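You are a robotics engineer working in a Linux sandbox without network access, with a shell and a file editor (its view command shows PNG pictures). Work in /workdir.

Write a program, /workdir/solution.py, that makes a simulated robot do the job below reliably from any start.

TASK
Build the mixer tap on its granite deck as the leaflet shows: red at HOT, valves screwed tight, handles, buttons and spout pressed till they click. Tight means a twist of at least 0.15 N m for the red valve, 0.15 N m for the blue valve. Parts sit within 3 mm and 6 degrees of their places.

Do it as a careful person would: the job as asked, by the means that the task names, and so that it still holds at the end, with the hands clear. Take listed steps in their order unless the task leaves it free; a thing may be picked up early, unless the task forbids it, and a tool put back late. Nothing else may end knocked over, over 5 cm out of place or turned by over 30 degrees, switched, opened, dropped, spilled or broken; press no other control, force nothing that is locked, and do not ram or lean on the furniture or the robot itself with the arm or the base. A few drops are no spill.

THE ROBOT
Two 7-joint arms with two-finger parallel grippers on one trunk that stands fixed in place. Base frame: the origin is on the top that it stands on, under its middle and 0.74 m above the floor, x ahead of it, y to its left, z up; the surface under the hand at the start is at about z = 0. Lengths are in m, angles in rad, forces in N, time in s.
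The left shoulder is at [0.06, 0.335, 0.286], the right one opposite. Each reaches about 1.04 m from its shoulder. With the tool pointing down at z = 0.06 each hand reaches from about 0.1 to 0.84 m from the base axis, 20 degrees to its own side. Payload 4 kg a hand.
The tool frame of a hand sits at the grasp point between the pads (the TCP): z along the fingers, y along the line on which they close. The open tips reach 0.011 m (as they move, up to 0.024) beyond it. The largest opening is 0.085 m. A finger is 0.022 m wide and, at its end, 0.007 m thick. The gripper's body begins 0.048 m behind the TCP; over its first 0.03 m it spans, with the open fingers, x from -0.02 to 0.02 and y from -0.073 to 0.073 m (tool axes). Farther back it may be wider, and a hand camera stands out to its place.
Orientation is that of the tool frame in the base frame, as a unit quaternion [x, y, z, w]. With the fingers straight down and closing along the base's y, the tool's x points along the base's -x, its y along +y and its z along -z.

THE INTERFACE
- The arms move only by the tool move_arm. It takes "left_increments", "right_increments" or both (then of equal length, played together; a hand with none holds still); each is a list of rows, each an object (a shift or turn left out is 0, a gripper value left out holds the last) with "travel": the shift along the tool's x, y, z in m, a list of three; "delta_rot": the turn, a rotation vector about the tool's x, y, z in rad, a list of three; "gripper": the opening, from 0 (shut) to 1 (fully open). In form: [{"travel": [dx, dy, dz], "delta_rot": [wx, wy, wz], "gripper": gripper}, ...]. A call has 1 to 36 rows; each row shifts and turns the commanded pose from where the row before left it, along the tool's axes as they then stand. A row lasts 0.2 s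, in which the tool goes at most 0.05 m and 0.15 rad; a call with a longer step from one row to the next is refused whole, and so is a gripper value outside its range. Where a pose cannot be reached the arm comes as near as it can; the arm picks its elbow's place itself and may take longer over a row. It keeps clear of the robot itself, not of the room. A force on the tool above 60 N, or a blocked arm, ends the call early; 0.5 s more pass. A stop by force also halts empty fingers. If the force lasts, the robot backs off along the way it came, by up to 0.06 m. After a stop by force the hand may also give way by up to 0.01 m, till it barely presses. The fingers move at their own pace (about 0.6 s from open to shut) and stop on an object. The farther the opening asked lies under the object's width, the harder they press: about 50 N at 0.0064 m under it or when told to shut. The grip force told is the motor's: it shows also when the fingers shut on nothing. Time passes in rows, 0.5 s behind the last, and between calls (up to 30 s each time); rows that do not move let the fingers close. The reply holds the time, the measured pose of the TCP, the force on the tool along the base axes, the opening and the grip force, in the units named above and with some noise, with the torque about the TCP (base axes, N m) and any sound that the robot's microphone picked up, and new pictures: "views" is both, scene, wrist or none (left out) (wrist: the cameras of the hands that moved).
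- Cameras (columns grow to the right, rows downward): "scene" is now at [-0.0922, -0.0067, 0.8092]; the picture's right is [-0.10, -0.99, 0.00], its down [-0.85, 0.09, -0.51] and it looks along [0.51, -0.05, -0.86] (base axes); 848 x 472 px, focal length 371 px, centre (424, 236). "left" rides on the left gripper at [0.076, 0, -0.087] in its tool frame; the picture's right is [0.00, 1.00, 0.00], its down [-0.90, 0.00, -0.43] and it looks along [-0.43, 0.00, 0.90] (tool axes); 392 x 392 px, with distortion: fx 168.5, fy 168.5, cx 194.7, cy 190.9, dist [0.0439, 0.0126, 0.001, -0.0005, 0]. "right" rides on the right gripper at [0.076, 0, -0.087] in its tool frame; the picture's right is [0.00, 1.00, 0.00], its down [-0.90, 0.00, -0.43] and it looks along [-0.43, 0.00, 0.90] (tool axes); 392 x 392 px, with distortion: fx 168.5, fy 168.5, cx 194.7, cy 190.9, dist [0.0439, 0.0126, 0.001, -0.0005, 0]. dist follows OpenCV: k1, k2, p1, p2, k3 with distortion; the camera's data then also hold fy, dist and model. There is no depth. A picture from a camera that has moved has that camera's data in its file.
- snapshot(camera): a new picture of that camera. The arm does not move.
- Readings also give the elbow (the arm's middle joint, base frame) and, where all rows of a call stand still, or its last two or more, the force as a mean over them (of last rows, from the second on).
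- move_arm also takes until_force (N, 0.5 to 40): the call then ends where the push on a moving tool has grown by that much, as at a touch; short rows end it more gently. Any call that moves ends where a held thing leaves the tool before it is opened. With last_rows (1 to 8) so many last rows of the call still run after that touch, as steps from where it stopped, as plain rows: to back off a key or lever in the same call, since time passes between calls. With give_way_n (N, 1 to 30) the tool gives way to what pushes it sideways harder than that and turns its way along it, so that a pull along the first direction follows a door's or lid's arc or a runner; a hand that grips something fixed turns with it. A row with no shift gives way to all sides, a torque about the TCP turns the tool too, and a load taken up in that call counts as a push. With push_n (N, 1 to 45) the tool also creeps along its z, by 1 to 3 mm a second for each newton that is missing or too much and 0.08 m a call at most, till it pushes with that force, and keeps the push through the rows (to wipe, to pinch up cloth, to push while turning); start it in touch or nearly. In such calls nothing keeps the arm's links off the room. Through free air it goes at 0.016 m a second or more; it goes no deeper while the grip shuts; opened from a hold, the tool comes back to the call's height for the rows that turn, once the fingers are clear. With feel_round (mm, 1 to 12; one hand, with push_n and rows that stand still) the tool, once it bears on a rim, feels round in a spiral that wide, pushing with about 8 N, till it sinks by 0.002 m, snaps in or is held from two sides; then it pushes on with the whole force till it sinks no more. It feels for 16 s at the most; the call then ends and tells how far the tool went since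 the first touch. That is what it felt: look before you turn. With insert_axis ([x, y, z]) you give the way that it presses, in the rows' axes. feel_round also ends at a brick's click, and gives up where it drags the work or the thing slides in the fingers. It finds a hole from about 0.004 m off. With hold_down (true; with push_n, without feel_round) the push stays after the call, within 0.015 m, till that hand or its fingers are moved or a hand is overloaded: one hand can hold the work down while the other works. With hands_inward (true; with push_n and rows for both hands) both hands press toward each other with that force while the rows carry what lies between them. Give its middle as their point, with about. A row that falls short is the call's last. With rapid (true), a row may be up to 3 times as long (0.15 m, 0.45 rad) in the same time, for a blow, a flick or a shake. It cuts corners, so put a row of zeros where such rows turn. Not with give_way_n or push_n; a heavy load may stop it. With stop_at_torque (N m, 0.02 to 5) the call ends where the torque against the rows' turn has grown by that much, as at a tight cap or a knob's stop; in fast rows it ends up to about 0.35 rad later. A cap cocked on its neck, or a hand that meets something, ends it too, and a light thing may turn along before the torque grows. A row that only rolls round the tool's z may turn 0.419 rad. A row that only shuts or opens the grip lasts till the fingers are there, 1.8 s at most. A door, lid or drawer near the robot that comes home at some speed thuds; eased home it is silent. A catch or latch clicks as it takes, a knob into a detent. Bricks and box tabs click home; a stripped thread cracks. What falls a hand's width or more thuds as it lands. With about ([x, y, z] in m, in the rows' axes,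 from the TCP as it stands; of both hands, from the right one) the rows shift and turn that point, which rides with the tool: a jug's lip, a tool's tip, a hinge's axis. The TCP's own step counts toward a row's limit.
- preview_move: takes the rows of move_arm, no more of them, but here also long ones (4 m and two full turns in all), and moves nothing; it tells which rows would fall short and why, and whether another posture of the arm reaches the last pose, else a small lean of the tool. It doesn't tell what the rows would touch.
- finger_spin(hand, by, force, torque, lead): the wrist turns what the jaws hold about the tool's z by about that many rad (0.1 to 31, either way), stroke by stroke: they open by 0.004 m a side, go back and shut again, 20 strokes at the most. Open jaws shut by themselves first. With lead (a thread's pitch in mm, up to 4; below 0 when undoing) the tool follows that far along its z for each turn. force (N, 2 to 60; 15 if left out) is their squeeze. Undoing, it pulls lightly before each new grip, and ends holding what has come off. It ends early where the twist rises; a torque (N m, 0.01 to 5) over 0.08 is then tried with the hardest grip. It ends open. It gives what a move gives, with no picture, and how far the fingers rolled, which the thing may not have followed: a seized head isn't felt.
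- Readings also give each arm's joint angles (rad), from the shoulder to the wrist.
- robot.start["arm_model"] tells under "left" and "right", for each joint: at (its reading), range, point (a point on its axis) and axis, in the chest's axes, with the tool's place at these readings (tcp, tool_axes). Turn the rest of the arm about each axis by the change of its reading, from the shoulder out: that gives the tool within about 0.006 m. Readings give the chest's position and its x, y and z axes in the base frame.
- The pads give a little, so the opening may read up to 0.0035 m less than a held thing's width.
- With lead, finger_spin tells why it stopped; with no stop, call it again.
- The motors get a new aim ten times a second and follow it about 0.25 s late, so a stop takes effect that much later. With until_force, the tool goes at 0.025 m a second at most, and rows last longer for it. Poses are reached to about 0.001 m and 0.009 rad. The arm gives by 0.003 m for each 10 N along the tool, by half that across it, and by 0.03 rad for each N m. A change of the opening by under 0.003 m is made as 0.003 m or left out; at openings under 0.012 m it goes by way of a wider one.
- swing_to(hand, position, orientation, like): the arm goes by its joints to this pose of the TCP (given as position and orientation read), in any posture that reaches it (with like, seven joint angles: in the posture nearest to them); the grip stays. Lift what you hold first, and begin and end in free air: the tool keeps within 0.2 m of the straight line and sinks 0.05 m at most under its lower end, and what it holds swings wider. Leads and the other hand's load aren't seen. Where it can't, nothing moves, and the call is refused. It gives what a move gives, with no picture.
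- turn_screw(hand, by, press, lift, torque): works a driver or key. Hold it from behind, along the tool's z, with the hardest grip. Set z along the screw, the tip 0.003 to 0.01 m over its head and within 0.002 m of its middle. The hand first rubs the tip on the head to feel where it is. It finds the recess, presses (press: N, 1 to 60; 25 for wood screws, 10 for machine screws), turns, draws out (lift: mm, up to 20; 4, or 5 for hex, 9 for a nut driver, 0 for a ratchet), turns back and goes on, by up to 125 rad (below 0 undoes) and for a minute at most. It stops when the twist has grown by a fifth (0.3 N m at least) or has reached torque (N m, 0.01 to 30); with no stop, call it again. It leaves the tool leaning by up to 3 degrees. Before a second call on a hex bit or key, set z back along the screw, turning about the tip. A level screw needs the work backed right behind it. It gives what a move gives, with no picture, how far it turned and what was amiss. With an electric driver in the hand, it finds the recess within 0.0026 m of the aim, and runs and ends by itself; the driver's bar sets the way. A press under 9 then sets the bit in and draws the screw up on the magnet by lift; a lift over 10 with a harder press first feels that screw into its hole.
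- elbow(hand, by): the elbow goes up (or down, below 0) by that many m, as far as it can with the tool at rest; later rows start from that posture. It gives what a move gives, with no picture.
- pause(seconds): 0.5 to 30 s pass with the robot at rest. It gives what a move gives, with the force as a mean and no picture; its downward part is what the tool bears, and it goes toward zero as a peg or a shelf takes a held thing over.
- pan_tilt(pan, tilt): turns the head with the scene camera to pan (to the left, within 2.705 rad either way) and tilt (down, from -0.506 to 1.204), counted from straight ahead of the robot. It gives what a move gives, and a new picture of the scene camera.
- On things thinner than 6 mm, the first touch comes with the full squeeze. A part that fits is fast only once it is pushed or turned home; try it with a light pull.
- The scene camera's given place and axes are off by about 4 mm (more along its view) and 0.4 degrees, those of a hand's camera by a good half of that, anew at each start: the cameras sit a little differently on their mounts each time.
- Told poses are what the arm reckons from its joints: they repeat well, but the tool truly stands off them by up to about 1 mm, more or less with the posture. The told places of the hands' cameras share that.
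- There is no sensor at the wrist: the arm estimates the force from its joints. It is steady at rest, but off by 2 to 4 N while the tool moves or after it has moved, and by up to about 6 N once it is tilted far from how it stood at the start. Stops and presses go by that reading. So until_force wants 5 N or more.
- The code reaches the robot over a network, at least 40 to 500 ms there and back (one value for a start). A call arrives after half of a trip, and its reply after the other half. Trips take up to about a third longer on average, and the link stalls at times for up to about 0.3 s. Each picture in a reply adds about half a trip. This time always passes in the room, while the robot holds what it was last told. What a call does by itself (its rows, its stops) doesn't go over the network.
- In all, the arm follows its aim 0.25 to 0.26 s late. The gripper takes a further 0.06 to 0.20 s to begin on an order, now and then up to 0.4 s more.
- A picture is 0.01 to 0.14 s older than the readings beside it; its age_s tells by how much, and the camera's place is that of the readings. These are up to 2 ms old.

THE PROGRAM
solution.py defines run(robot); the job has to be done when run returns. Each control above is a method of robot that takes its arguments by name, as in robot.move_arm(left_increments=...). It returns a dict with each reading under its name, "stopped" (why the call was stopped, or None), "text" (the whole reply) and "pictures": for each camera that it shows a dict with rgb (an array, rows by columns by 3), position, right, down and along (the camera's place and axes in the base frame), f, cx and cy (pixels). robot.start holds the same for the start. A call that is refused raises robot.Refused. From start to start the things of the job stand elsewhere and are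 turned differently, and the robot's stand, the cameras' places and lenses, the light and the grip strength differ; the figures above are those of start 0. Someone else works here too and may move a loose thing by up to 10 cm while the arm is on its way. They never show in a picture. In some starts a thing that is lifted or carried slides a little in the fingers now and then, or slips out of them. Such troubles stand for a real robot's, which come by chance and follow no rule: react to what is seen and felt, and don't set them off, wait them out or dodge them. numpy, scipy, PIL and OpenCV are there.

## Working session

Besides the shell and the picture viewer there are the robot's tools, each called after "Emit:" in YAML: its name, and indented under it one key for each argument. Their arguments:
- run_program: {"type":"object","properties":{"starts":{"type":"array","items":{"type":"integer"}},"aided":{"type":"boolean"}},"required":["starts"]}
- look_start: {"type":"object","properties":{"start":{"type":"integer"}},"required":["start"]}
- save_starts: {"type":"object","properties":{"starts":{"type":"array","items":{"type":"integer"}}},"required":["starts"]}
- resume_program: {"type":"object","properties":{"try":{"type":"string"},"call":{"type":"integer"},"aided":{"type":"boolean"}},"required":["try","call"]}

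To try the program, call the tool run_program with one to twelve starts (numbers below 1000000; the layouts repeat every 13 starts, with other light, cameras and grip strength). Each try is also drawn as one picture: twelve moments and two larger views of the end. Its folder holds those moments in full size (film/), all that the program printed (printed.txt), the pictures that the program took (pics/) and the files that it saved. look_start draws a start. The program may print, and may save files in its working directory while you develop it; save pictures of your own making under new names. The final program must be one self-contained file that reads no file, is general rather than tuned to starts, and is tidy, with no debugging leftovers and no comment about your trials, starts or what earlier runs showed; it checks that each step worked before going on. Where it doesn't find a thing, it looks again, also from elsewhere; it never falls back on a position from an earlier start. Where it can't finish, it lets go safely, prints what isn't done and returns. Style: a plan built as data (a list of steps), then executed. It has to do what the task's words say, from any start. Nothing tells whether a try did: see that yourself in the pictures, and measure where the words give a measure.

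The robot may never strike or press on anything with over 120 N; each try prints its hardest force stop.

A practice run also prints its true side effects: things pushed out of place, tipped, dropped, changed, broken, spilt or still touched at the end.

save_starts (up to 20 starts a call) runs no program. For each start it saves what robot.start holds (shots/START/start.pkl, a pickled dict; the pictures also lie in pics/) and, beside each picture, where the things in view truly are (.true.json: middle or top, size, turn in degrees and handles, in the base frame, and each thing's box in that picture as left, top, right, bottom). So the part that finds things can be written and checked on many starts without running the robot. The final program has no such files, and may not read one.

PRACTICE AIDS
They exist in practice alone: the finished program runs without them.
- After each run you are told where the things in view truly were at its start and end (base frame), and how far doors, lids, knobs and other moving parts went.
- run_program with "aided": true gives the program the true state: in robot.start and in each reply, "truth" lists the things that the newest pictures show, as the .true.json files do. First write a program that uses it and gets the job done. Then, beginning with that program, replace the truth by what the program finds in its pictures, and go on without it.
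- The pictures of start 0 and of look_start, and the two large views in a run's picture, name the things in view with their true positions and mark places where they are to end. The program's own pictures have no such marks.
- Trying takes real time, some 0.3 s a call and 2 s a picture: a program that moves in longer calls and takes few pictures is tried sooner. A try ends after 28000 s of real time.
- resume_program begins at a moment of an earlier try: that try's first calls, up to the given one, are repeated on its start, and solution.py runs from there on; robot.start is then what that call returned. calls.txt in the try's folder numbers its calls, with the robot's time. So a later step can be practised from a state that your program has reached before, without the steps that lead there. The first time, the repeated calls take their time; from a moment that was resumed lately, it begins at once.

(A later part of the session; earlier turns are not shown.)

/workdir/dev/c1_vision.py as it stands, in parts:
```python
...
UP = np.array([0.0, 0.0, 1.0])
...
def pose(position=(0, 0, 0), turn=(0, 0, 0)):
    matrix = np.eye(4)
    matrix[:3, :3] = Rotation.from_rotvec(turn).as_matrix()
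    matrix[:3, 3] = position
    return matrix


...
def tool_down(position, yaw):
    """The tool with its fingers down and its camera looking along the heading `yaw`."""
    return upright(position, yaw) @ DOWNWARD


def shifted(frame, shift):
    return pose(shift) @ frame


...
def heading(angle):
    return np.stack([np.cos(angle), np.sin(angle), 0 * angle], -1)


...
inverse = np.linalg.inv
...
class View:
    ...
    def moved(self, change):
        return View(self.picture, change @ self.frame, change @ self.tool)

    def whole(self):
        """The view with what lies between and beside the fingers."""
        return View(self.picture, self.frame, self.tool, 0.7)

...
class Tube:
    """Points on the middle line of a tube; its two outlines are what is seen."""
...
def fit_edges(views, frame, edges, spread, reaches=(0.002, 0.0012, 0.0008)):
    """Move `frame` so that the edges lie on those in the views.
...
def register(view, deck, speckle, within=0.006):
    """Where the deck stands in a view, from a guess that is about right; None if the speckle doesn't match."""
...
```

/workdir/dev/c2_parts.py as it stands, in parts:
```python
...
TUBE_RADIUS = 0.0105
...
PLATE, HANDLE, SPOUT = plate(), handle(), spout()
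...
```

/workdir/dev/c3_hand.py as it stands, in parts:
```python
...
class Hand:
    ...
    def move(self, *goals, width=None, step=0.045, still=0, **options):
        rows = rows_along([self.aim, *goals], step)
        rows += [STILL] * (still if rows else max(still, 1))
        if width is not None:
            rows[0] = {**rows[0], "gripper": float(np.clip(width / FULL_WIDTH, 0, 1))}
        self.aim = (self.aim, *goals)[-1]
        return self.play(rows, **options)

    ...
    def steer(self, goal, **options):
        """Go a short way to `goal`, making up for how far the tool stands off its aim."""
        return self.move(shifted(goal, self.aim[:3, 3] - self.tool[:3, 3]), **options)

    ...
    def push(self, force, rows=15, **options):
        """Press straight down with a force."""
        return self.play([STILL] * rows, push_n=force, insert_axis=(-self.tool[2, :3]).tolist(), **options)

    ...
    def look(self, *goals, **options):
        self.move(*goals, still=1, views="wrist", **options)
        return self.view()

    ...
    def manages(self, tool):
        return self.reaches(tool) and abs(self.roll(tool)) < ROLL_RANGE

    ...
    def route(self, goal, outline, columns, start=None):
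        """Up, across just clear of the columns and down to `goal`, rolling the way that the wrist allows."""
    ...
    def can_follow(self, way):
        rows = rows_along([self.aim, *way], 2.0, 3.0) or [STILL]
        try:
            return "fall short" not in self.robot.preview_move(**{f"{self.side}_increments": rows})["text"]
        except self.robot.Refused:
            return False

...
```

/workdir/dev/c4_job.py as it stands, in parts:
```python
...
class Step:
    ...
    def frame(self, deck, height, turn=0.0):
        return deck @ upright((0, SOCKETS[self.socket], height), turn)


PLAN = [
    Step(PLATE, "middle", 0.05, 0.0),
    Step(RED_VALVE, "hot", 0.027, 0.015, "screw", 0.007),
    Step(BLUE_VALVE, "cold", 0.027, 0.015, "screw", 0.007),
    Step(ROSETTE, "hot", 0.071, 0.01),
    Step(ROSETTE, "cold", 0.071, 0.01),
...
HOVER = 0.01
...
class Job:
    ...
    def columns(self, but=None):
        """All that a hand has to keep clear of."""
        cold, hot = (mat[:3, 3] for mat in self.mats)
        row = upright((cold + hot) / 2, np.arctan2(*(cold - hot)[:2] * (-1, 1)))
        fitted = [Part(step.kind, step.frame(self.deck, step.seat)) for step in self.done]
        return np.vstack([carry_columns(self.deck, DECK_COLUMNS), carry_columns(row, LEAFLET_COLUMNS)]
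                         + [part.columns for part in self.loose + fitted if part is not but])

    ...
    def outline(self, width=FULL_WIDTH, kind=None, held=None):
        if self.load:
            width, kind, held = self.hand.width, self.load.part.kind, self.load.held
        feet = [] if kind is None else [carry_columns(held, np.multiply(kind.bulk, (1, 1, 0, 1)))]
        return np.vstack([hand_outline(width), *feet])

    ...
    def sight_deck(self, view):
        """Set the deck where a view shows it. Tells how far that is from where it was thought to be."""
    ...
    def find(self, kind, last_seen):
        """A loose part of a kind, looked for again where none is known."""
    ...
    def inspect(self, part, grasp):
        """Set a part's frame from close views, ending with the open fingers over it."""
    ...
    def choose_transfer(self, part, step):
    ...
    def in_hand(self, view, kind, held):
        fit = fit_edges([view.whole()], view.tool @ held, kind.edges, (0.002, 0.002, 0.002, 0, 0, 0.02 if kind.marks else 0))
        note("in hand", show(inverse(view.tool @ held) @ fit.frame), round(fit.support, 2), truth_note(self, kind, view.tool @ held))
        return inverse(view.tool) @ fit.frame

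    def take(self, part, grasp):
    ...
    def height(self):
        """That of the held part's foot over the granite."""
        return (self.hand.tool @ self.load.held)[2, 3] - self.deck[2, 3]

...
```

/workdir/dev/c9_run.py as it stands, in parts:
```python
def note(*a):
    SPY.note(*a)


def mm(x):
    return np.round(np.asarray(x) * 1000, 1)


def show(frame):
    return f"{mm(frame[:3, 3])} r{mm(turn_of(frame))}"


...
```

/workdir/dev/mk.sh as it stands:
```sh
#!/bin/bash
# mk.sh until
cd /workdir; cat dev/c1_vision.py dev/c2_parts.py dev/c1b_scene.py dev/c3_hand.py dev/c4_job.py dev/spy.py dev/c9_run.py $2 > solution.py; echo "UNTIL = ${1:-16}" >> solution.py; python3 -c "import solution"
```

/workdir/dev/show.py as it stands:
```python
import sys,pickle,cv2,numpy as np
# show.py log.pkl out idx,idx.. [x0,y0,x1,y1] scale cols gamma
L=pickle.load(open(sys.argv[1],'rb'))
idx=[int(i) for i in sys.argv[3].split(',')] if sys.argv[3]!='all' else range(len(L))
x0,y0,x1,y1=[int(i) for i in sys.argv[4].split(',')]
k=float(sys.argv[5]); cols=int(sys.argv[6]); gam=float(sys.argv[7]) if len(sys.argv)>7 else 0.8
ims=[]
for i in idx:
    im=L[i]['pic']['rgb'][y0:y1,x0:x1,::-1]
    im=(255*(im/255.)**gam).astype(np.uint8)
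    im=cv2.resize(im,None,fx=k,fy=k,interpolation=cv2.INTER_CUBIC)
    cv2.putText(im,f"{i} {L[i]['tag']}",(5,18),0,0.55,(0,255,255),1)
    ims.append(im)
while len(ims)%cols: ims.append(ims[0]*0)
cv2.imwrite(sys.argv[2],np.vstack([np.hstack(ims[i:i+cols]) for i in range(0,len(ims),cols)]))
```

```bash
cd /workdir; cut -c1-230 runs/016_start1/trace.txt | tail -n +8;  python3 dev/show.py runs/016_start1/log.pkl /tmp/a.png 5,6,7,8,9 60,0,360,300 1.7 3
```

```text
272 735.0 R 1   [115.7  -6.3 132.7] yaw -136.1 tilt [-36.7 -32. ] F [0.3, 0.0, -0.6] T [-0.07, -0.04, 0.13] w 0.0377 0.2 J7 -0.4  
273 736.3 R 1  [0.0] [115.7  -6.2 132.7] yaw -136.2 tilt [-37.4 -30.1] F [0.2, 0.1, -0.8] T [-0.08, -0.03, 0.12] w 0.0207 50.8 J7 -0.4 pic3 
in hand [-0.6  0.4 -2.4] r[-0.   0.   4.9] 0.57 
274 737.5 R 2   [115.7  -6.4 162.6] yaw -136.2 tilt [-38.5 -32.7] F [-0.2, 0.2, -4.2] T [-0.2, -0.11, 0.13] w 0.0207 51.0 J7 -0.5  
275 741.6 R 17   [ 441.4 -173.6  250.6] yaw -135.7 tilt [ 2.6 -1.1] F [-1.1, 0.2, -1.8] T [-0.24, -0.02, 0.06] w 0.0207 50.4 J7 0.6 pic4 
deck [ 0.  -0.6 -0.2] r[-0.  0. -1.]
in hand [-1.   1.  -3.3] r[  0.    0.  -14.3] 0.45 
276 748.2 L swing_to   [397.7   5.2 330.6] yaw -75.5 tilt [ 244.9 -947.5] F [-1.5, -1.1, 0.5] T [0.44, -0.25, 0.4] w 0.0851 0.1 J7 -0.2  
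277 750.3 L 3   [408.4 -32.  203.9] yaw -75.4 tilt [ 247.1 -947. ] F [-0.7, -2.5, -0.9] T [0.27, -0.35, 0.15] w 0.0851 0.1 J7 0.3  
278 750.3 R snapshot {'camera': 'left'}  [ 441.5 -173.5  250.8] yaw -135.7 tilt [ 2.6 -1.1] F [-1.1, 0.3, -1.7] T [-0.24, -0.03, 0.07] w 0.0207 50.7 J7 0.6 pic5 
      >> taken
WATCH hover vs held [-4.1  0.1 -1.4] r[ 0.4 69.7 -1.8] 0.37 in deck [-3.6  0.4 58.3] r[-1.2 68.7 -1.3] stub [ 0.9 -0.   0.1] r[-0.  0.  0.] 0.28
279 752.2 R 1   [ 439.9 -176.3  248.1] yaw -135.3 tilt [49.3 48.4] F [-1.4, -0.3, -2.3] T [-0.06, -0.3, -0.02] w 0.0207 51.3 J7 0.7  
280 753.2 R 1   [ 439.7 -176.3  246. ] yaw -135.3 tilt [49.3 48.4] F [-1.2, -0.2, -2.2] T [-0.03, -0.28, 0.08] w 0.0207 50.5 J7 0.7  
281 753.2 R snapshot {'camera': 'left'}  [ 439.7 -176.3  246. ] yaw -135.3 tilt [49.3 48.4] F [-1.2, -0.2, -2.2] T [-0.03, -0.28, 0.08] w 0.0207 50.5 J7 0.7 pic6 
      >> taken
WATCH entry vs held [ 0.2  0.  -0.5] r[-0.2  3.4 -3.2] 0.53 in deck [ 0.7 -0.  53.1] r[0.9 4.  2.7] stub [ 1.5 -0.   0. ] r[0. 0. 0.] 0.24
282 755.7 R 8 {'until_force': 6}  [ 439.7 -175.5  225.7] yaw -135.8 tilt [49.5 48.1] F [-0.5, 0.7, -2.0] T [-0.09, -0.27, 0.1] w 0.0207 50.5 J7 0.7  
      >> stopped in row 8 (right hand): FORCE
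foot 33.3
283 755.7 R snapshot {'camera': 'left'}  [ 439.7 -175.5  225.7] yaw -135.8 tilt [49.5 48.1] F [-0.5, 0.7, -2.0] T [-0.09, -0.27, 0.1] w 0.0207 50.5 J7 0.7 pic7 
      >> taken
WATCH stop vs held [ 1.4 -0.  -0.6] r[ 0.2 -9.8 -1.1] 0.41 in deck [ 2.5  0.5 32.6] r[ 1.7 -9.2 -4.1] stub [ 1.3 -0.   0.1] r[ 0. -0.  0.] 0.26
284 757.8 R 6 {'until_force': 15}  [ 439.6 -175.2  225.6] yaw -135.7 tilt [52.  47.1] F [0.1, 0.8, -1.9] T [-0.1, -0.02, 0.19] w 0.0207 50.7 J7 0.7  
      >> stopped in row 5 (right hand): FORCE
foot 33.2
285 757.8 R snapshot {'camera': 'left'}  [ 439.6 -175.2  225.6] yaw -135.7 tilt [52.  47.1] F [0.1, 0.8, -1.9] T [-0.1, -0.02, 0.19] w 0.0207 50.7 J7 0.7 pic8 
      >> taken
WATCH pushed vs held [ 0.   0.1 -0.3] r[-0.4  2.6 -2.4] 0.5 in deck [ 1.3  0.5 32.9] r[-1.6  2.2 -3.7] stub [ 1.7 -0.   0.2] r[-0. -0.  0.] 0.35
286 760.0 R 6 {'until_force': 25}  [ 440.6 -175.3  225.1] yaw -135.8 tilt [49.8 52.6] F [-3.2, -0.5, 21.5] T [-0.04, 0.18, 0.08] w 0.0207 51.1 J7 0.7  
foot 32.7
287 760.0 R snapshot {'camera': 'left'}  [ 440.6 -175.3  225.1] yaw -135.8 tilt [49.8 52.6] F [-3.2, -0.5, 21.5] T [-0.04, 0.18, 0.08] w 0.0207 51.1 J7 0.7 pic9 
      >> taken
WATCH pushed vs held [-0.1  0.1 -0.7] r[-0.9  6.8 -2.9] 0.48 in deck [ 2.2  0.4 32. ] r[ 3.6  4.1 -5.8] stub [ 2. -0.  0.] r[ 0. -0.  0.] 0.28
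```

View /tmp/a.png

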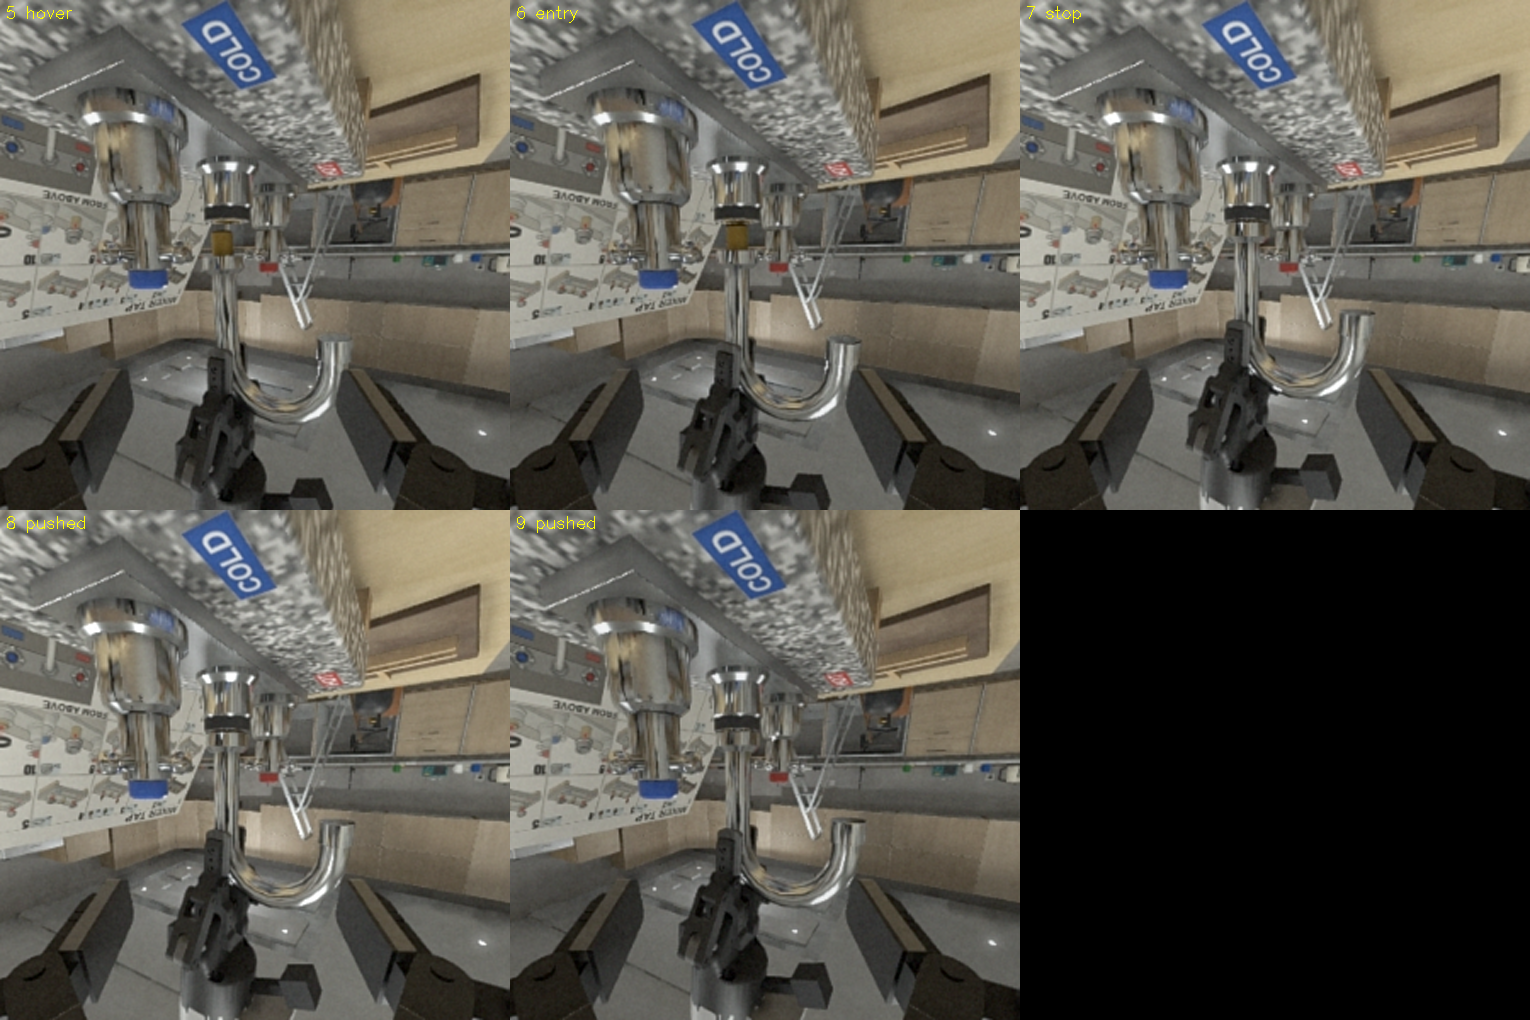

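```bash
cd /workdir; cat > dev/x1.py <<'E'


def experiment(job):
    step = PLAN[15]
    part = job.find(SPOUT, None)
    hand, grasp, turn = job.choose_transfer(part, step)
    job.inspect(part, grasp)
    job.take(part, grasp)
    load = job.load
    at = lambda h: step.frame(job.deck, h, turn) @ inverse(load.held)
    view = hand.look(*hand.route(at(step.entry + HOVER), job.outline(), job.columns()))
    job.sight_deck(view)
    job.in_hand(view, SPOUT, load.held)
    left = job.hands[0]
    for az in (0.3, 0.6, 0.9):
        yaw = left.sign * (np.pi / 2 - az)
        watch = job.deck @ tool_down(0.125 * heading(yaw) + 0.135 * UP, yaw) @ pose(turn=(0, 1.05, 0))
        way = [shifted(watch @ pose((0, 0, -0.03)), 0.08 * UP), watch]
        if left.manages(watch) and left.can_follow(way):
            break
    note('az', az)
    left.move(*way)

    def watch_it(tag):
        SPY.tag = tag
        v = left.look()
        seen = register(v, job.deck, job.speckle)
        note('reg', None if seen is None else show(inverse(job.deck) @ seen))
        v = (v if seen is None else v.moved(job.deck @ inverse(seen))).whole()
        f = hand.tool @ load.held
        g = f @ pose((0, 0, 0.11))
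        edges = [Tube(SPOUT.marks.points - (0, 0, 0.11), TUBE_RADIUS), Tube(np.outer(np.linspace(0.002, 0.016, 8) - 0.11, UP), 0.0085)]
        fits = [fit_edges([v], g @ pose(turn=(0, p, 0)), edges, (0.002, 0.0005, 0.003, 0.005, 0.06, 0.02), (0.004, 0.002, 0.001)) for p in (-0.06, 0, 0.06, 0.12)]
        fit = max(fits, key=lambda f: f.support)
        out = fit.frame @ pose((0, 0, -0.11))
        note('WATCH', tag, 'grip', show(inverse(g) @ fit.frame), [round(float(f.support), 2) for f in fits], 'in deck', show(inverse(job.deck) @ out))
        return out
    load.held = inverse(hand.tool) @ watch_it('hover')
    hand.steer(at(step.entry + 0.005))
    hand.steer(at(step.entry + 0.004))
    watch_it('entry')
    hand.steer(at(step.seat - 0.006), step=0.004, until_force=6)
    note('foot', mm(job.height()))
    watch_it('stop')
    if job.height() > 0.045:
        hand.push(12, 3, feel_round=5)
        watch_it('felt')
    for force in (26, 32, 40):
        hand.move(shifted(hand.aim, -(force / 2000 + 0.004) * UP), step=0.002, until_force=force)
        note('foot', mm(job.height()))
        if 'snap' in hand.heard:
            break
    watch_it('pushed')
E
dev/mk.sh 16 dev/x1.py
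```

```text
(no output)
```

Emit:
resume_program:
  try: "015_start1"
  call: 315

```text
start 1: the program ran to its end; ended at 758 s after 21 calls; force stops 0; side effects: mixer spout is still touched; picture: runs/017_start1/film.png
truly, at the start (base frame, m): granite tap deck middle [0.441, -0.174, 0.062], turned 134.0 degrees; cover plate middle [0.712, -0.401, 0.022], turned -126.0 degrees; flat rosette middle [0.673, -0.233, 0.014], turned 144.0 degrees; bell shroud middle [0.374, 0.062, 0.024], turned 133.0 degrees; spline sleeve middle [0.327, 0.112, 0.017], turned 133.0 degrees; flat rosette middle [0.628, -0.294, 0.014], turned 144.0 degrees; bell shroud middle [0.323, 0.014, 0.024], turned 133.0 degrees; spline sleeve middle [0.283, 0.071, 0.017], turned 133.0 degrees; tall spout collar middle [0.589, -0.366, 0.024], turned 144.0 degrees; spout bush middle [0.575, -0.443, 0.014], turned 144.0 degrees; red valve middle [0.683, -0.33, 0.04], turned 144.0 degrees; cross handle middle [0.263, -0.031, 0.026], turned 133.0 degrees; red button middle [0.239, 0.118, 0.018], turned 133.0 degrees; blue valve middle [0.725, -0.274, 0.04], turned 144.0 degrees; cross handle middle [0.205, -0.087, 0.026], turned 133.0 degrees; blue button middle [0.28, 0.157, 0.018], turned 133.0 degrees
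truly, at the end (base frame, m): granite tap deck middle [0.441, -0.174, 0.062], turned 134.0 degrees; cover plate middle [0.442, -0.174, 0.078], turned 134.0 degrees; flat rosette middle [0.504, -0.238, 0.088], turned 75.0 degrees; bell shroud middle [0.504, -0.238, 0.108], turned 45.0 degrees; flat rosette middle [0.378, -0.11, 0.088], turned 134.0 degrees; bell shroud middle [0.378, -0.108, 0.108], turned 46.0 degrees; tall spout collar middle [0.441, -0.173, 0.098], turned 104.0 degrees; spout bush middle [0.441, -0.174, 0.118], turned 104.0 degrees; cross handle middle [0.504, -0.238, 0.14], turned 45.0 degrees; red button middle [0.504, -0.238, 0.159], turned 15.0 degrees; cross handle middle [0.378, -0.109, 0.14], turned 44.0 degrees; blue button middle [0.378, -0.109, 0.159], turned 45.0 degrees; swan neck spout middle [0.471, -0.144, 0.184], turned 134.0 degrees; handle board middle [0.245, 0.032, 0.016], turned 135.0 degrees; mixer tap leaflet middle [0.318, -0.466, 0.133], turned 136.0 degrees; valve board middle [0.66, -0.362, 0.012], turned 144.0 degrees
resumed /workdir/state/015_start1_264.npy 0.0003316624790355453
```

```bash
cd /workdir; ls runs | tail -5; cat runs/017_start1/trace.txt | cut -c1-260 | tail -50; wc -l dev/c*.py dev/spy.py; cat dev/mk.sh
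```

```text
014_start6
015_start1
015_start2
016_start1
017_start1
plan right cost 0.45 grasp 180 lean 0.0 turn 0 room 77.8
267 721.0 R 12  [85.0] [138.7  24.9 190.8] yaw 132.5 tilt [-0.8 -1.8] F [-0.2, 0.7, -0.5] T [-0.22, -0.25, -0.09] w 0.0851 0.1 J7 -1.9 pic0 
269 727.0 R 25  [85.0] [148.6  15.2 190.6] yaw -47.4 tilt [-4.5 -0.2] F [-1.1, 1.5, -1.4] T [-0.26, -0.33, 0.09] w 0.0851 0.0 J7 1.0 pic1 
A [ 3.3 -3.4 -0.7] r[-17.7 -36.4  15.5] 0.58
270 730.4 R 13  [37.0] [116.1  -5.1 206.5] yaw -136.8 tilt [-12.4 -39.3] F [0.4, -0.1, -0.4] T [0.06, 0.01, 0.06] w 0.0377 0.0 J7 -0.6 pic2 
B [-0.3  0.9 -0.1] r[ 0.2 -0.1  1.1] 0.48 AB [ 0.3 -0.7 -0.6] r[-2.2 -3.1 19. ] 0.44
271 734.1 R 15 {'until_force': 10}  [117.1  -7.1 134.4] yaw -135.7 tilt [ -4.2 -42.7] F [0.5, 0.8, -0.7] T [-0.14, -0.08, 0.2] w 0.0377 0.1 J7 -0.5  
272 735.0 R 1   [115.9  -7.  131.7] yaw -135.2 tilt [ -3.2 -44.6] F [0.6, 0.2, -0.4] T [-0.03, -0.05, 0.16] w 0.0377 0.0 J7 -0.5  
273 736.1 R 1  [0.0] [115.7  -7.1 131.7] yaw -135.2 tilt [ -7.8 -33.5] F [-2.0, 0.1, -1.2] T [0.16, 0.07, 0.11] w 0.0207 50.7 J7 -0.5 pic3 
in hand [ 0.4  0.4 -2.1] r[-0.   0.  -6.3] 0.5 
274 737.3 R 2   [116.2  -7.4 162. ] yaw -135.2 tilt [ -7.7 -44.3] F [-0.4, 0.8, -3.2] T [-0.35, -0.16, 0.1] w 0.0207 50.5 J7 -0.5  
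275 741.5 R 17   [ 440.5 -175.   249.7] yaw -135.8 tilt [ 2.3 -5.6] F [-0.8, 0.5, -2.3] T [-0.2, 0.03, 0.08] w 0.0207 50.9 J7 0.6 pic4 
deck [ 0.1 -0.1 -0.1] r[-0.   0.  -1.6]
in hand [-1.   0.1 -1.7] r[-0.  -0.  -7.2] 0.38 
az 0.3
277 746.9 L 17   [381.5 -63.3 209.1] yaw 117.1 tilt [ 393.  -774.6] F [-1.0, -1.1, -0.5] T [0.19, -0.48, 0.24] w 0.0851 0.1 J7 3.0  
278 747.8 L 1   [381.6 -63.2 209.6] yaw 116.9 tilt [ 391.  -775.8] F [-0.9, -1.0, -0.4] T [0.18, -0.48, 0.2] w 0.0851 0.0 J7 3.0 pic5 
reg [-2.4  0.3  1.5] r[ 0.   0.  -1.6]
WATCH hover grip [ 0.9 -0.1  2.1] r[ 0.1 29.1 -6.8] [0.58, 0.65, 0.56, 0.33] in deck [-3.3 -0.8 60.5] r[ -1.9  29.9 -10.9]
279 749.1 R 1   [ 439.7 -174.6  245.1] yaw -135.3 tilt [17.6 20.2] F [-0.9, 0.9, -2.3] T [-0.23, -0.07, -0.11] w 0.0207 50.8 J7 0.7  
280 750.0 R 1   [ 440.  -174.6  243. ] yaw -135.3 tilt [22.9 18. ] F [-0.7, 1.2, -2.2] T [-0.36, -0.06, 0.0] w 0.0207 51.0 J7 0.6  
281 750.9 L 1   [381.6 -63.2 209.4] yaw 117.1 tilt [ 393.  -775.9] F [-1.0, -1.4, -0.9] T [0.15, -0.49, 0.21] w 0.0851 0.0 J7 3.0 pic6 
reg [-2.1  0.1  1.8] r[0.  0.  0.3]
WATCH entry grip [-0.6  0.  -3.8] r[ -0.3 -75.4  -3.7] [0.62, 0.62, 0.57, 0.62] in deck [ 8.   0.1 50.3] r[  0.1 -76.7  -6.3]
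282 753.3 R 8 {'until_force': 6}  [ 440.4 -174.9  224.4] yaw -135.3 tilt [22.9 18. ] F [-0.6, 1.1, -2.0] T [-0.38, 0.0, 0.13] w 0.0207 50.6 J7 0.7  
      >> stopped in row 8 (right hand): FORCE
foot 35.2
283 754.2 L 1   [381.6 -63.2 209.4] yaw 117.1 tilt [ 393.  -775.9] F [-1.0, -1.5, -0.9] T [0.15, -0.51, 0.21] w 0.0851 0.1 J7 3.0 pic7 
reg [-2.1  0.1  1.8] r[0.  0.  0.5]
WATCH stop grip [0.7 0.2 3.5] r[ 0.  97.3 -2.5] [0.53, 0.57, 0.59, 0.6] in deck [-9.6 -0.1 39.2] r[ 0.7 96.1 -5.1]
284 756.8 R 9 {'until_force': 26}  [ 440.6 -174.3  222.8] yaw -135.3 tilt [26.1 25.9] F [0.0, 0.1, -5.0] T [0.06, -0.24, 0.14] w 0.0207 50.7 J7 0.7  
      >> heard: snap | stopped in row 8 (right hand): FORCE
foot 33.6
285 757.7 L 1   [381.6 -63.2 209.4] yaw 117.1 tilt [ 393.  -775.9] F [-1.0, -1.7, -0.7] T [0.19, -0.49, 0.25] w 0.0851 0.0 J7 3.0 pic8 
reg [-2.1  0.1  1.8] r[0.  0.  0.3]
WATCH pushed grip [-0.1 -0.  -0.8] r[-0.6 10.3  0.9] [0.55, 0.57, 0.56, 0.55] in deck [ 0.6  0.3 32.8] r[ 3.3  1.2 -1.7]
  429 dev/c1_vision.py
   67 dev/c1b_scene.py
  153 dev/c2_parts.py
  187 dev/c3_hand.py
  405 dev/c4_job.py
  106 dev/c9_run.py
   69 dev/cal0.py
   46 dev/spy.py
 1462 total
#!/bin/bash
# mk.sh until
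cd /workdir; cat dev/c1_vision.py dev/c2_parts.py dev/c1b_scene.py dev/c3_hand.py dev/c4_job.py dev/spy.py dev/c9_run.py $2 > solution.py; echo "UNTIL = ${1:-16}" >> solution.py; python3 -c "import solution"
```

```bash
cd /workdir; cat dev/c4_job.py
```

```text
# ----------------------------------------------------------------------------------------------
# The plan, in the leaflet's order. Heights are those of a part's foot over the granite.
# ----------------------------------------------------------------------------------------------

@dataclass(eq=False)
class Step:
    kind: Kind
    socket: str
    entry: float  # where it meets what it goes on or into
    seat: float  # where it ends
    finish: str = "lay"
    proud: float = 0.0  # how far over its seat it stands before it is screwed or pressed home

    def __str__(self):
        return f"{self.kind.name} ({self.socket})"

    def frame(self, deck, height, turn=0.0):
        return deck @ upright((0, SOCKETS[self.socket], height), turn)


PLAN = [
    Step(PLATE, "middle", 0.05, 0.0),
    Step(RED_VALVE, "hot", 0.027, 0.015, "screw", 0.007),
    Step(BLUE_VALVE, "cold", 0.027, 0.015, "screw", 0.007),
    Step(ROSETTE, "hot", 0.071, 0.01),
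    Step(ROSETTE, "cold", 0.071, 0.01),
    Step(SHROUD, "hot", 0.071, 0.02),
    Step(SHROUD, "cold", 0.071, 0.02),
    Step(SLEEVE, "hot", 0.071, 0.05),
    Step(SLEEVE, "cold", 0.071, 0.05),
    Step(HANDLE, "hot", 0.071, 0.05, "click", 0.0015),
    Step(HANDLE, "cold", 0.071, 0.05, "click", 0.0015),
    Step(RED_BUTTON, "hot", 0.084, 0.077, "click", 0.0015),
    Step(BLUE_BUTTON, "cold", 0.084, 0.077, "click", 0.0015),
    Step(COLLAR, "middle", 0.05, 0.01),
    Step(BUSH, "middle", 0.05, 0.04),
    Step(SPOUT, "middle", 0.05, 0.031, "click", 0.004),
]

THREAD_PITCH = 0.00175
TIGHT = 0.5  # N m
STROKE = 4 * np.pi / 3
HOVER = 0.01
GRIP_LEANS = (0, 0.08, -0.08, 0.16, -0.16, 0.25, -0.25, 0.35, -0.35)
SURVEY_HALF = (0.19, 0.14)
SURVEY_SPOTS = ((0.09, -0.03), (-0.02, 0.04), (-0.07, -0.04))
DECK_COLUMNS = ([(x, y, 0, 0.026) for x in np.linspace(-0.06, 0.06, 4) for y in np.linspace(-0.12, 0.12, 7)]
                + [(0, y, 0.027 if y else 0.05, 0.0145) for y in SOCKETS.values()])
LEAFLET_COLUMNS = [(-0.21, y, 0.27, 0.03) for y in np.linspace(-0.21, 0.21, 12)]


class Setback(Exception):
    """Something went otherwise than planned; the step may be tried again."""


@dataclass
class Load:
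    """A part in the fingers."""
    part: Part
    held: np.ndarray  # its frame in the tool frame
    seen: np.ndarray  # the same, as the camera first saw it there


class Job:
    def __init__(self, robot):
        self.robot = robot
        self.hands = [Hand(robot, side) for side in ("left", "right")]
        self.hand = self.load = self.deck = self.speckle = self.mats = None
        self.loose, self.done = [], []

    # ---- The room

    def head_view(self, pan=0.0):
        self.use(None)
        picture = self.robot.pan_tilt(pan=pan, tilt=0.95)["pictures"]["scene"]
        return View(picture, camera_frame(picture))

    def overview(self):
        for pan in (0.0, -0.3, 0.3):
            view = self.head_view(pan)
            deck = find_deck(view)
            mats = None if deck is None else find_mats(view, deck)
            if mats:
                return deck, mats
        raise Setback("the deck and the mats are not in sight")

    def columns(self, but=None):
        """All that a hand has to keep clear of."""
        cold, hot = (mat[:3, 3] for mat in self.mats)
        row = upright((cold + hot) / 2, np.arctan2(*(cold - hot)[:2] * (-1, 1)))
        fitted = [Part(step.kind, step.frame(self.deck, step.seat)) for step in self.done]
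        return np.vstack([carry_columns(self.deck, DECK_COLUMNS), carry_columns(row, LEAFLET_COLUMNS)]
                         + [part.columns for part in self.loose + fitted if part is not but])

    def around(self, step):
        """The columns that stand up round a socket."""
        columns = self.columns()
        apart = norm(columns[:, :2] - step.frame(self.deck, 0)[:2, 3], axis=1)
        return columns[(apart > 0.01) & (columns[:, 2] > self.deck[2, 3] + 0.012)]

    def outline(self, width=FULL_WIDTH, kind=None, held=None):
        if self.load:
            width, kind, held = self.hand.width, self.load.part.kind, self.load.held
        feet = [] if kind is None else [carry_columns(held, np.multiply(kind.bulk, (1, 1, 0, 1)))]
        return np.vstack([hand_outline(width), *feet])

    # ---- Moving about

    def use(self, hand):
        """Work with one hand, the other parked. A hand's camera is calibrated when it is first needed."""
        if self.hand not in (None, hand):
            self.hand.park()
        self.hand = hand
        if hand and not hand.calibrated:
            self.learn_deck()

    def hand_for(self, *frames):
        def strain(hand):
            spans = [norm(frame[:2, 3] - hand.shoulder[:2]) for frame in frames]
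            return max(max(spans) - 0.62, 0.3 - min(spans), 0) + 0.05 * (hand is not self.hand)
        return min(self.hands, key=strain)

    def look_from(self, *choices, width=None):
        """A view from the first of these poses that the arm can get to, raised where it has to be."""
        outline, columns = self.outline(), self.columns()
        for tool in choices:
            tool = lifted_clear(self.hand.in_reach(lifted_clear(tool, outline, columns)), outline, columns)
            way = self.hand.route(tool, outline, columns)
            if abs(self.hand.roll(tool)) < ROLL_RANGE and self.hand.can_follow(way):
                return self.hand.look(*way, width=width)
        raise Setback("the arm can't get to where it has to look from")

    def look_down(self, spot, yaw, z=0.2):
        """A view with the camera over a spot, headed as nearly along `yaw` as the arm allows."""
        yaws = yaw + np.array([0, np.pi, 0.6, -0.6, 1.2, -1.2, 1.8, -1.8])
        return self.look_from(*(tool_down((*(spot + CAMERA_BEHIND * heading(turned))[:2], z), turned) for turned in yaws),
                              width=None if self.load else FULL_WIDTH)

    # ---- The deck

    def learn_deck(self):
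        hand = self.hand
        views = []
        for y, z, yaw, tilt in ((0.04, 0.2, 0, (0, 0)), (0.09, 0.08, 0, (0, 0)), (-0.09, 0.08, 0, (0, 0)),
                                (0, 0.08, -0.5, (0, 0)), (0, 0.08, 0.5, (0, 0)), (0, 0.08, 1.5, (0, 0)),
                                (0, 0.095, 0.5, (0.3, 0)), (0, 0.095, 0, (-0.3, 0)), (0, 0.095, 0, (0, 0.3)),
                                (0, 0.095, 0, (0, -0.3))):
            tools = [self.deck @ tool_down((0, y * hand.sign, z), hand.sign * (side + yaw)) @ pose(turn=(*tilt, 0))
                     for side in (np.pi / 2, -np.pi / 2)]
            views.append(self.look_from(*tools, width=FULL_WIDTH))
        found = calibrate(views, hand.mount, self.deck)
        if found is None:
            raise Setback("the views of the granite don't agree")
        hand.mount, deck = found
        if self.speckle is None:
            fit, speckle = map_deck([view.with_mount(hand.mount) for view in views], deck)
            note("deck", show(fit.frame), round(fit.support, 2))
            if fit.support < 0.35:
                raise Setback("the deck's sockets are not seen")
            self.deck, self.speckle = fit.frame, speckle
        hand.calibrated = True

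    def sight_deck(self, view):
        """Set the deck where a view shows it. Tells how far that is from where it was thought to be."""
        for within in (0.006, 0.03):
            seen = register(view, self.deck, self.speckle, within)
            if seen is not None:
                note("deck", show(inverse(self.deck) @ seen))
                before, self.deck = self.deck, raised_to(seen, self.deck[2, 3])
                return norm(carry(before, (0, 0.1, 0)) - carry(self.deck, (0, 0.1, 0)))
        return None

    def seek_deck(self):
        hand = self.hand
        for _ in range(2):
            if self.sight_deck(self.look_down(self.deck[:3, 3], yaw_of(hand.aim), 0.24)) is not None:
                return
            self.deck = raised_to(self.overview()[0], self.deck[2, 3])
            self.use(hand)
        raise Setback("the deck is not found")

    # ---- Finding the parts

    def missing(self):
        kinds = [step.kind for step in PLAN if step not in self.done]
        for part in self.loose:
            kinds.remove(part.kind)
        return kinds

    def survey(self, area, levels=(None,)):
        self.use(self.hand_for(area, self.deck))
        outward = np.sign(carry(inverse(self.deck), area[:3, 3])[1])
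        views = [self.look_down(carry(area, (x, y * outward, 0)), yaw_of(area) + outward * np.pi / 2)
                 for x, y in SURVEY_SPOTS]
        return guess_parts(views, area, SURVEY_HALF, self.missing(), levels)

    def prepare(self):
        self.deck, self.mats = self.overview()
        self.loose += choose_parts(sum(map(self.survey, self.mats), []), self.missing(), self.loose)
        note("found", [(p.kind.name, mm(p.frame[:2, 3]).round().tolist(), round(float(p.score), 2)) for p in self.loose], "missing", [k.name for k in self.missing()])

    def find(self, kind, last_seen):
        """A loose part of a kind, looked for again where none is known."""
        areas = [upright(last_seen[:3, 3], yaw_of(self.deck) + turn) for turn in (0, np.pi / 2) if last_seen is not None]
        for area in [None] + areas + self.mats:
            if area is not None:
                self.loose += choose_parts(self.survey(area, (None, MAT_TOP, 0.0)), self.missing(), self.loose)
                note("found", [(p.kind.name, mm(p.frame[:3, 3]).round().tolist(), round(float(p.score), 2)) for p in self.loose if p.kind is kind])
            parts = [part for part in self.loose if part.kind is kind]
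            if parts:
                return max(parts, key=lambda part: carry(inverse(self.deck), part.frame[:3, 3])[0])
        raise Setback("it is not found")

    def inspect(self, part, grasp):
        """Set a part's frame from close views, ending with the open fingers over it."""
        kind, hand = part.kind, self.hand
        opening = kind.width + 0.016
        if kind is SPOUT:
            middle = carry(part.frame, (ARCH_RADIUS, 0, 0))
            views = [self.look_down(middle + side * part.frame[:3, 1], yaw_of(part.frame) - np.sign(side) * np.pi / 2, 0.19).whole()
                     for side in (-0.07, 0.07)]
            spread, reaches = SPOUT_SPREAD, (0.004, 0.002, 0.0012, 0.0008)
        else:
            views = [self.look_from(*(raised_to(part.frame @ grasp @ pose((x, y, 0)), 0.1 + part.frame[2, 3])
                                      for x, y in ((-0.06, 0.03), (-0.06, -0.03), (0, 0.05), (0, -0.05))))]
            spread, reaches = (0.005, 0.005, 0.0003, 0, 0, 0.05 if kind.marks else 0), (0.003, 0.002, 0.0012, 0.0008)
        fit = fit_edges(views, part.frame, kind.edges, spread, reaches)
        note("A", show(inverse(part.frame) @ fit.frame), round(fit.support, 2))
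        if fit.support < 0.35:
            return False
        part.frame = fit.frame
        hover = shifted(part.frame @ grasp, (kind.height - kind.tips + HOVER) * UP)
        way = hand.route(hover, self.outline(opening), self.columns(but=part))
        views.append(hand.look(*way, width=opening).whole())
        last = fit_edges(views[-1:], part.frame, kind.edges, np.minimum(spread, 0.002))
        fit = fit_edges(views, part.frame, kind.edges, np.minimum(spread, (0.002,) * 3 + (0.02,) * 3))
        note("B", show(inverse(part.frame) @ last.frame), round(last.support, 2), "AB", show(inverse(part.frame) @ fit.frame), round(fit.support, 2))
        part.frame = fit.frame
        return last.support > 0.2

    # ---- Choosing how to carry a part

    def transfers(self, part, step):
        """Ways to take a part to its place: their cost, the hand, the tool's pose on the part, the part's turn."""
        kind = part.kind
        others, round_socket = self.columns(but=part), self.around(step)
        outline = hand_outline(kind.width + 0.016)

        def cost(hand, tool, columns, lift):
            if not (hand.manages(tool) and hand.manages(shifted(tool, lift * UP))):
                return np.inf
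            room = clearance(tool, outline, columns)
            return 0.1 * hand.roll(tool) ** 2 + 80 * max(0.008 - room, 0) + 400 * max(-room, 0)

        for hand, yaw, lean in itertools.product(self.hands, kind.grip_yaws, GRIP_LEANS):
            tips = tool_down((0, 0, kind.tips + 0.011 * abs(lean)), yaw)
            grasp = tips @ pose(turn=(0, lean, 0)) @ pose((0, 0, -tip_depth(kind.width)))
            taking = cost(hand, part.frame @ grasp, others, kind.height - kind.tips + HOVER)
            if taking == np.inf:
                continue
            taking += 4 * abs(lean) + 0.4 * (hand is not self.hand) + 1.0 * (not hand.calibrated)
            turns = np.linspace(0, 2 * np.pi, kind.symmetry or 12, endpoint=False)
            placing, turn = min((cost(hand, step.frame(self.deck, step.seat, turn) @ grasp, round_socket,
                                      step.entry - step.seat + HOVER) + 0.4 * np.cos(turn + yaw) ** 2, turn)
                                for turn in turns)
            if placing < np.inf:
                yield taking + placing, hand, grasp, turn

    def choose_transfer(self, part, step):
        columns = self.columns(but=part)
        for cost, hand, grasp, turn in sorted(self.transfers(part, step), key=lambda way: way[0])[:40]:
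            taken, seated = part.frame @ grasp, step.frame(self.deck, step.seat, turn) @ grasp
            outline = self.outline(part.kind.width, part.kind, inverse(grasp))
            if hand.can_follow(hand.route(taken, self.outline(), columns) + hand.route(seated, outline, columns, taken)):
                note("plan", hand.side, "cost", round(cost, 2), "grasp", round(np.degrees(yaw_of(grasp))), "lean", round(grasp[2, 0], 2), "turn", round(np.degrees(turn)), "room", mm(clearance(taken, hand_outline(part.kind.width + 0.016), columns)))
                return hand, grasp, turn
        raise Setback("no hand can take it to its place")

    # ---- Handling

    def holds(self):
        return abs(self.hand.width - self.load.part.kind.width) < 0.006

    def in_hand(self, view, kind, held):
        fit = fit_edges([view.whole()], view.tool @ held, kind.edges, (0.002, 0.002, 0.002, 0, 0, 0.02 if kind.marks else 0))
        note("in hand", show(inverse(view.tool @ held) @ fit.frame), round(fit.support, 2), truth_note(self, kind, view.tool @ held))
        return inverse(view.tool) @ fit.frame

    def take(self, part, grasp):
        hand, kind = self.hand, part.kind
        if not (hand.steer(shifted(part.frame @ grasp, 0.004 * UP), step=0.005, until_force=10)
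                and hand.steer(part.frame @ grasp)):
            raise Setback("the fingers met something on their way down")
        held = inverse(hand.tool) @ part.frame
        hand.grip(0, views="wrist")
        held = shifted(held, (0, -carry(held, (0, 0, kind.tips + 0.005))[1], 0))
        self.loose.remove(part)
        self.load = Load(part, held, self.in_hand(hand.view(), kind, held))
        if not self.holds():
            raise Setback("the fingers did not close on it")
        hand.rise(0.03)

    def height(self):
        """That of the held part's foot over the granite."""
        return (self.hand.tool @ self.load.held)[2, 3] - self.deck[2, 3]

    def insert(self, step, turn):
        hand, load = self.hand, self.load

        def at(height):
            return step.frame(self.deck, height, turn) @ inverse(load.held)

        for _ in range(4):
            view = hand.look(*hand.route(at(step.entry + HOVER), self.outline(), self.columns()))
            if not self.holds():
                raise Setback("it slipped out of the fingers")
            moved = self.sight_deck(view)
            if moved is None:
                self.seek_deck()
            if moved is None or moved > 0.004:
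                continue
            self.in_hand(view, step.kind, load.held)
            hand.steer(at(step.entry + 0.002))
            hand.steer(at(step.entry + 0.001))
            note("off", show(inverse(at(step.entry + 0.001)) @ hand.tool))
            hand.steer(at(step.seat - 0.004), step=0.004, until_force=6)
            note("foot", mm(self.height()))
            if self.height() > step.seat + step.proud + 0.0025:
                hand.push(12, 3, feel_round=5)
                note("foot", mm(self.height()))
            if self.height() < step.seat + step.proud + 0.0025:
                return
        raise Setback("it does not go into its place")

    def let_go(self):
        kind, self.load = self.load.part.kind, None
        self.hand.grip(min(self.hand.width + 0.014, FULL_WIDTH))
        self.hand.rise(kind.height - kind.tips + HOVER + 0.01, still=1, views="wrist")
        return self.hand.view()

    def click(self, step):
        hand = self.hand
        for force in (20, 32, 45):
            if "snap" in hand.heard:
                return
            hand.push(force)
            note("foot", mm(self.height()))

    def screw(self, step):
        kind = step.kind
        opening, above = kind.width + 0.016, kind.height - kind.tips + HOVER

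        def stroke_start(hand, turned):
            height = max(step.seat + step.proud - THREAD_PITCH * turned / (2 * np.pi), step.seat)
            tcp = step.frame(self.deck, height + kind.tips + tip_depth(kind.width))[:3, 3]
            return tool_down(tcp, hand.bearing(tcp) + STROKE / 2)

        self.use(min(self.hands, key=lambda hand: (not hand.reaches(stroke_start(hand, 0)), hand is not self.hand)))
        hand, turned = self.hand, 0.0
        over = hand.in_reach(shifted(stroke_start(hand, 0), above * UP))
        hand.move(*hand.route(over, self.outline(), self.columns()), width=opening)
        for _ in range(12):
            start = stroke_start(hand, turned)
            hand.move(*hand.route(start, self.outline(opening), self.around(step)), step=0.015)
            hand.steer(start)
            reply = hand.control("finger_spin", by=STROKE, force=15, torque=TIGHT, lead=THREAD_PITCH * 1000)
            turned += reply["fingers rolled"]
            hand.grip(opening)
            if reply["stopped"]:
                break
        note("turned", round(turned, 1))
        hand.rise(above, still=1, views="wrist")
        return hand.view()

    def check(self, step, view):
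        self.sight_deck(view)
        place = step.frame(self.deck, step.seat)
        fit = fit_edges([view.whole()], place, step.kind.edges, (0.0005, 0.0005, 0.002, 0, 0, 0.05 if step.kind.marks else 0))
        note("check", show(inverse(place) @ fit.frame), round(fit.support, 2), truth_note(self, step.kind, place))

    def fit(self, step):
        last_seen = None
        for _ in range(4):
            part = self.find(step.kind, last_seen)
            hand, grasp, turn = self.choose_transfer(part, step)
            self.use(hand)
            if self.inspect(part, grasp):
                break
            last_seen = part.frame
            self.loose.remove(part)
        else:
            raise Setback("it is not seen from close by")
        note("truth", truth_note(self, step.kind, part.frame))
        self.take(part, grasp)
        hand.heard = ""
        self.insert(step, turn)
        if step.finish == "click":
            self.click(step)
        view = self.let_go()
        if step.finish == "screw":
            view = self.screw(step)
        self.check(step, view)
        self.done.append(step)
```

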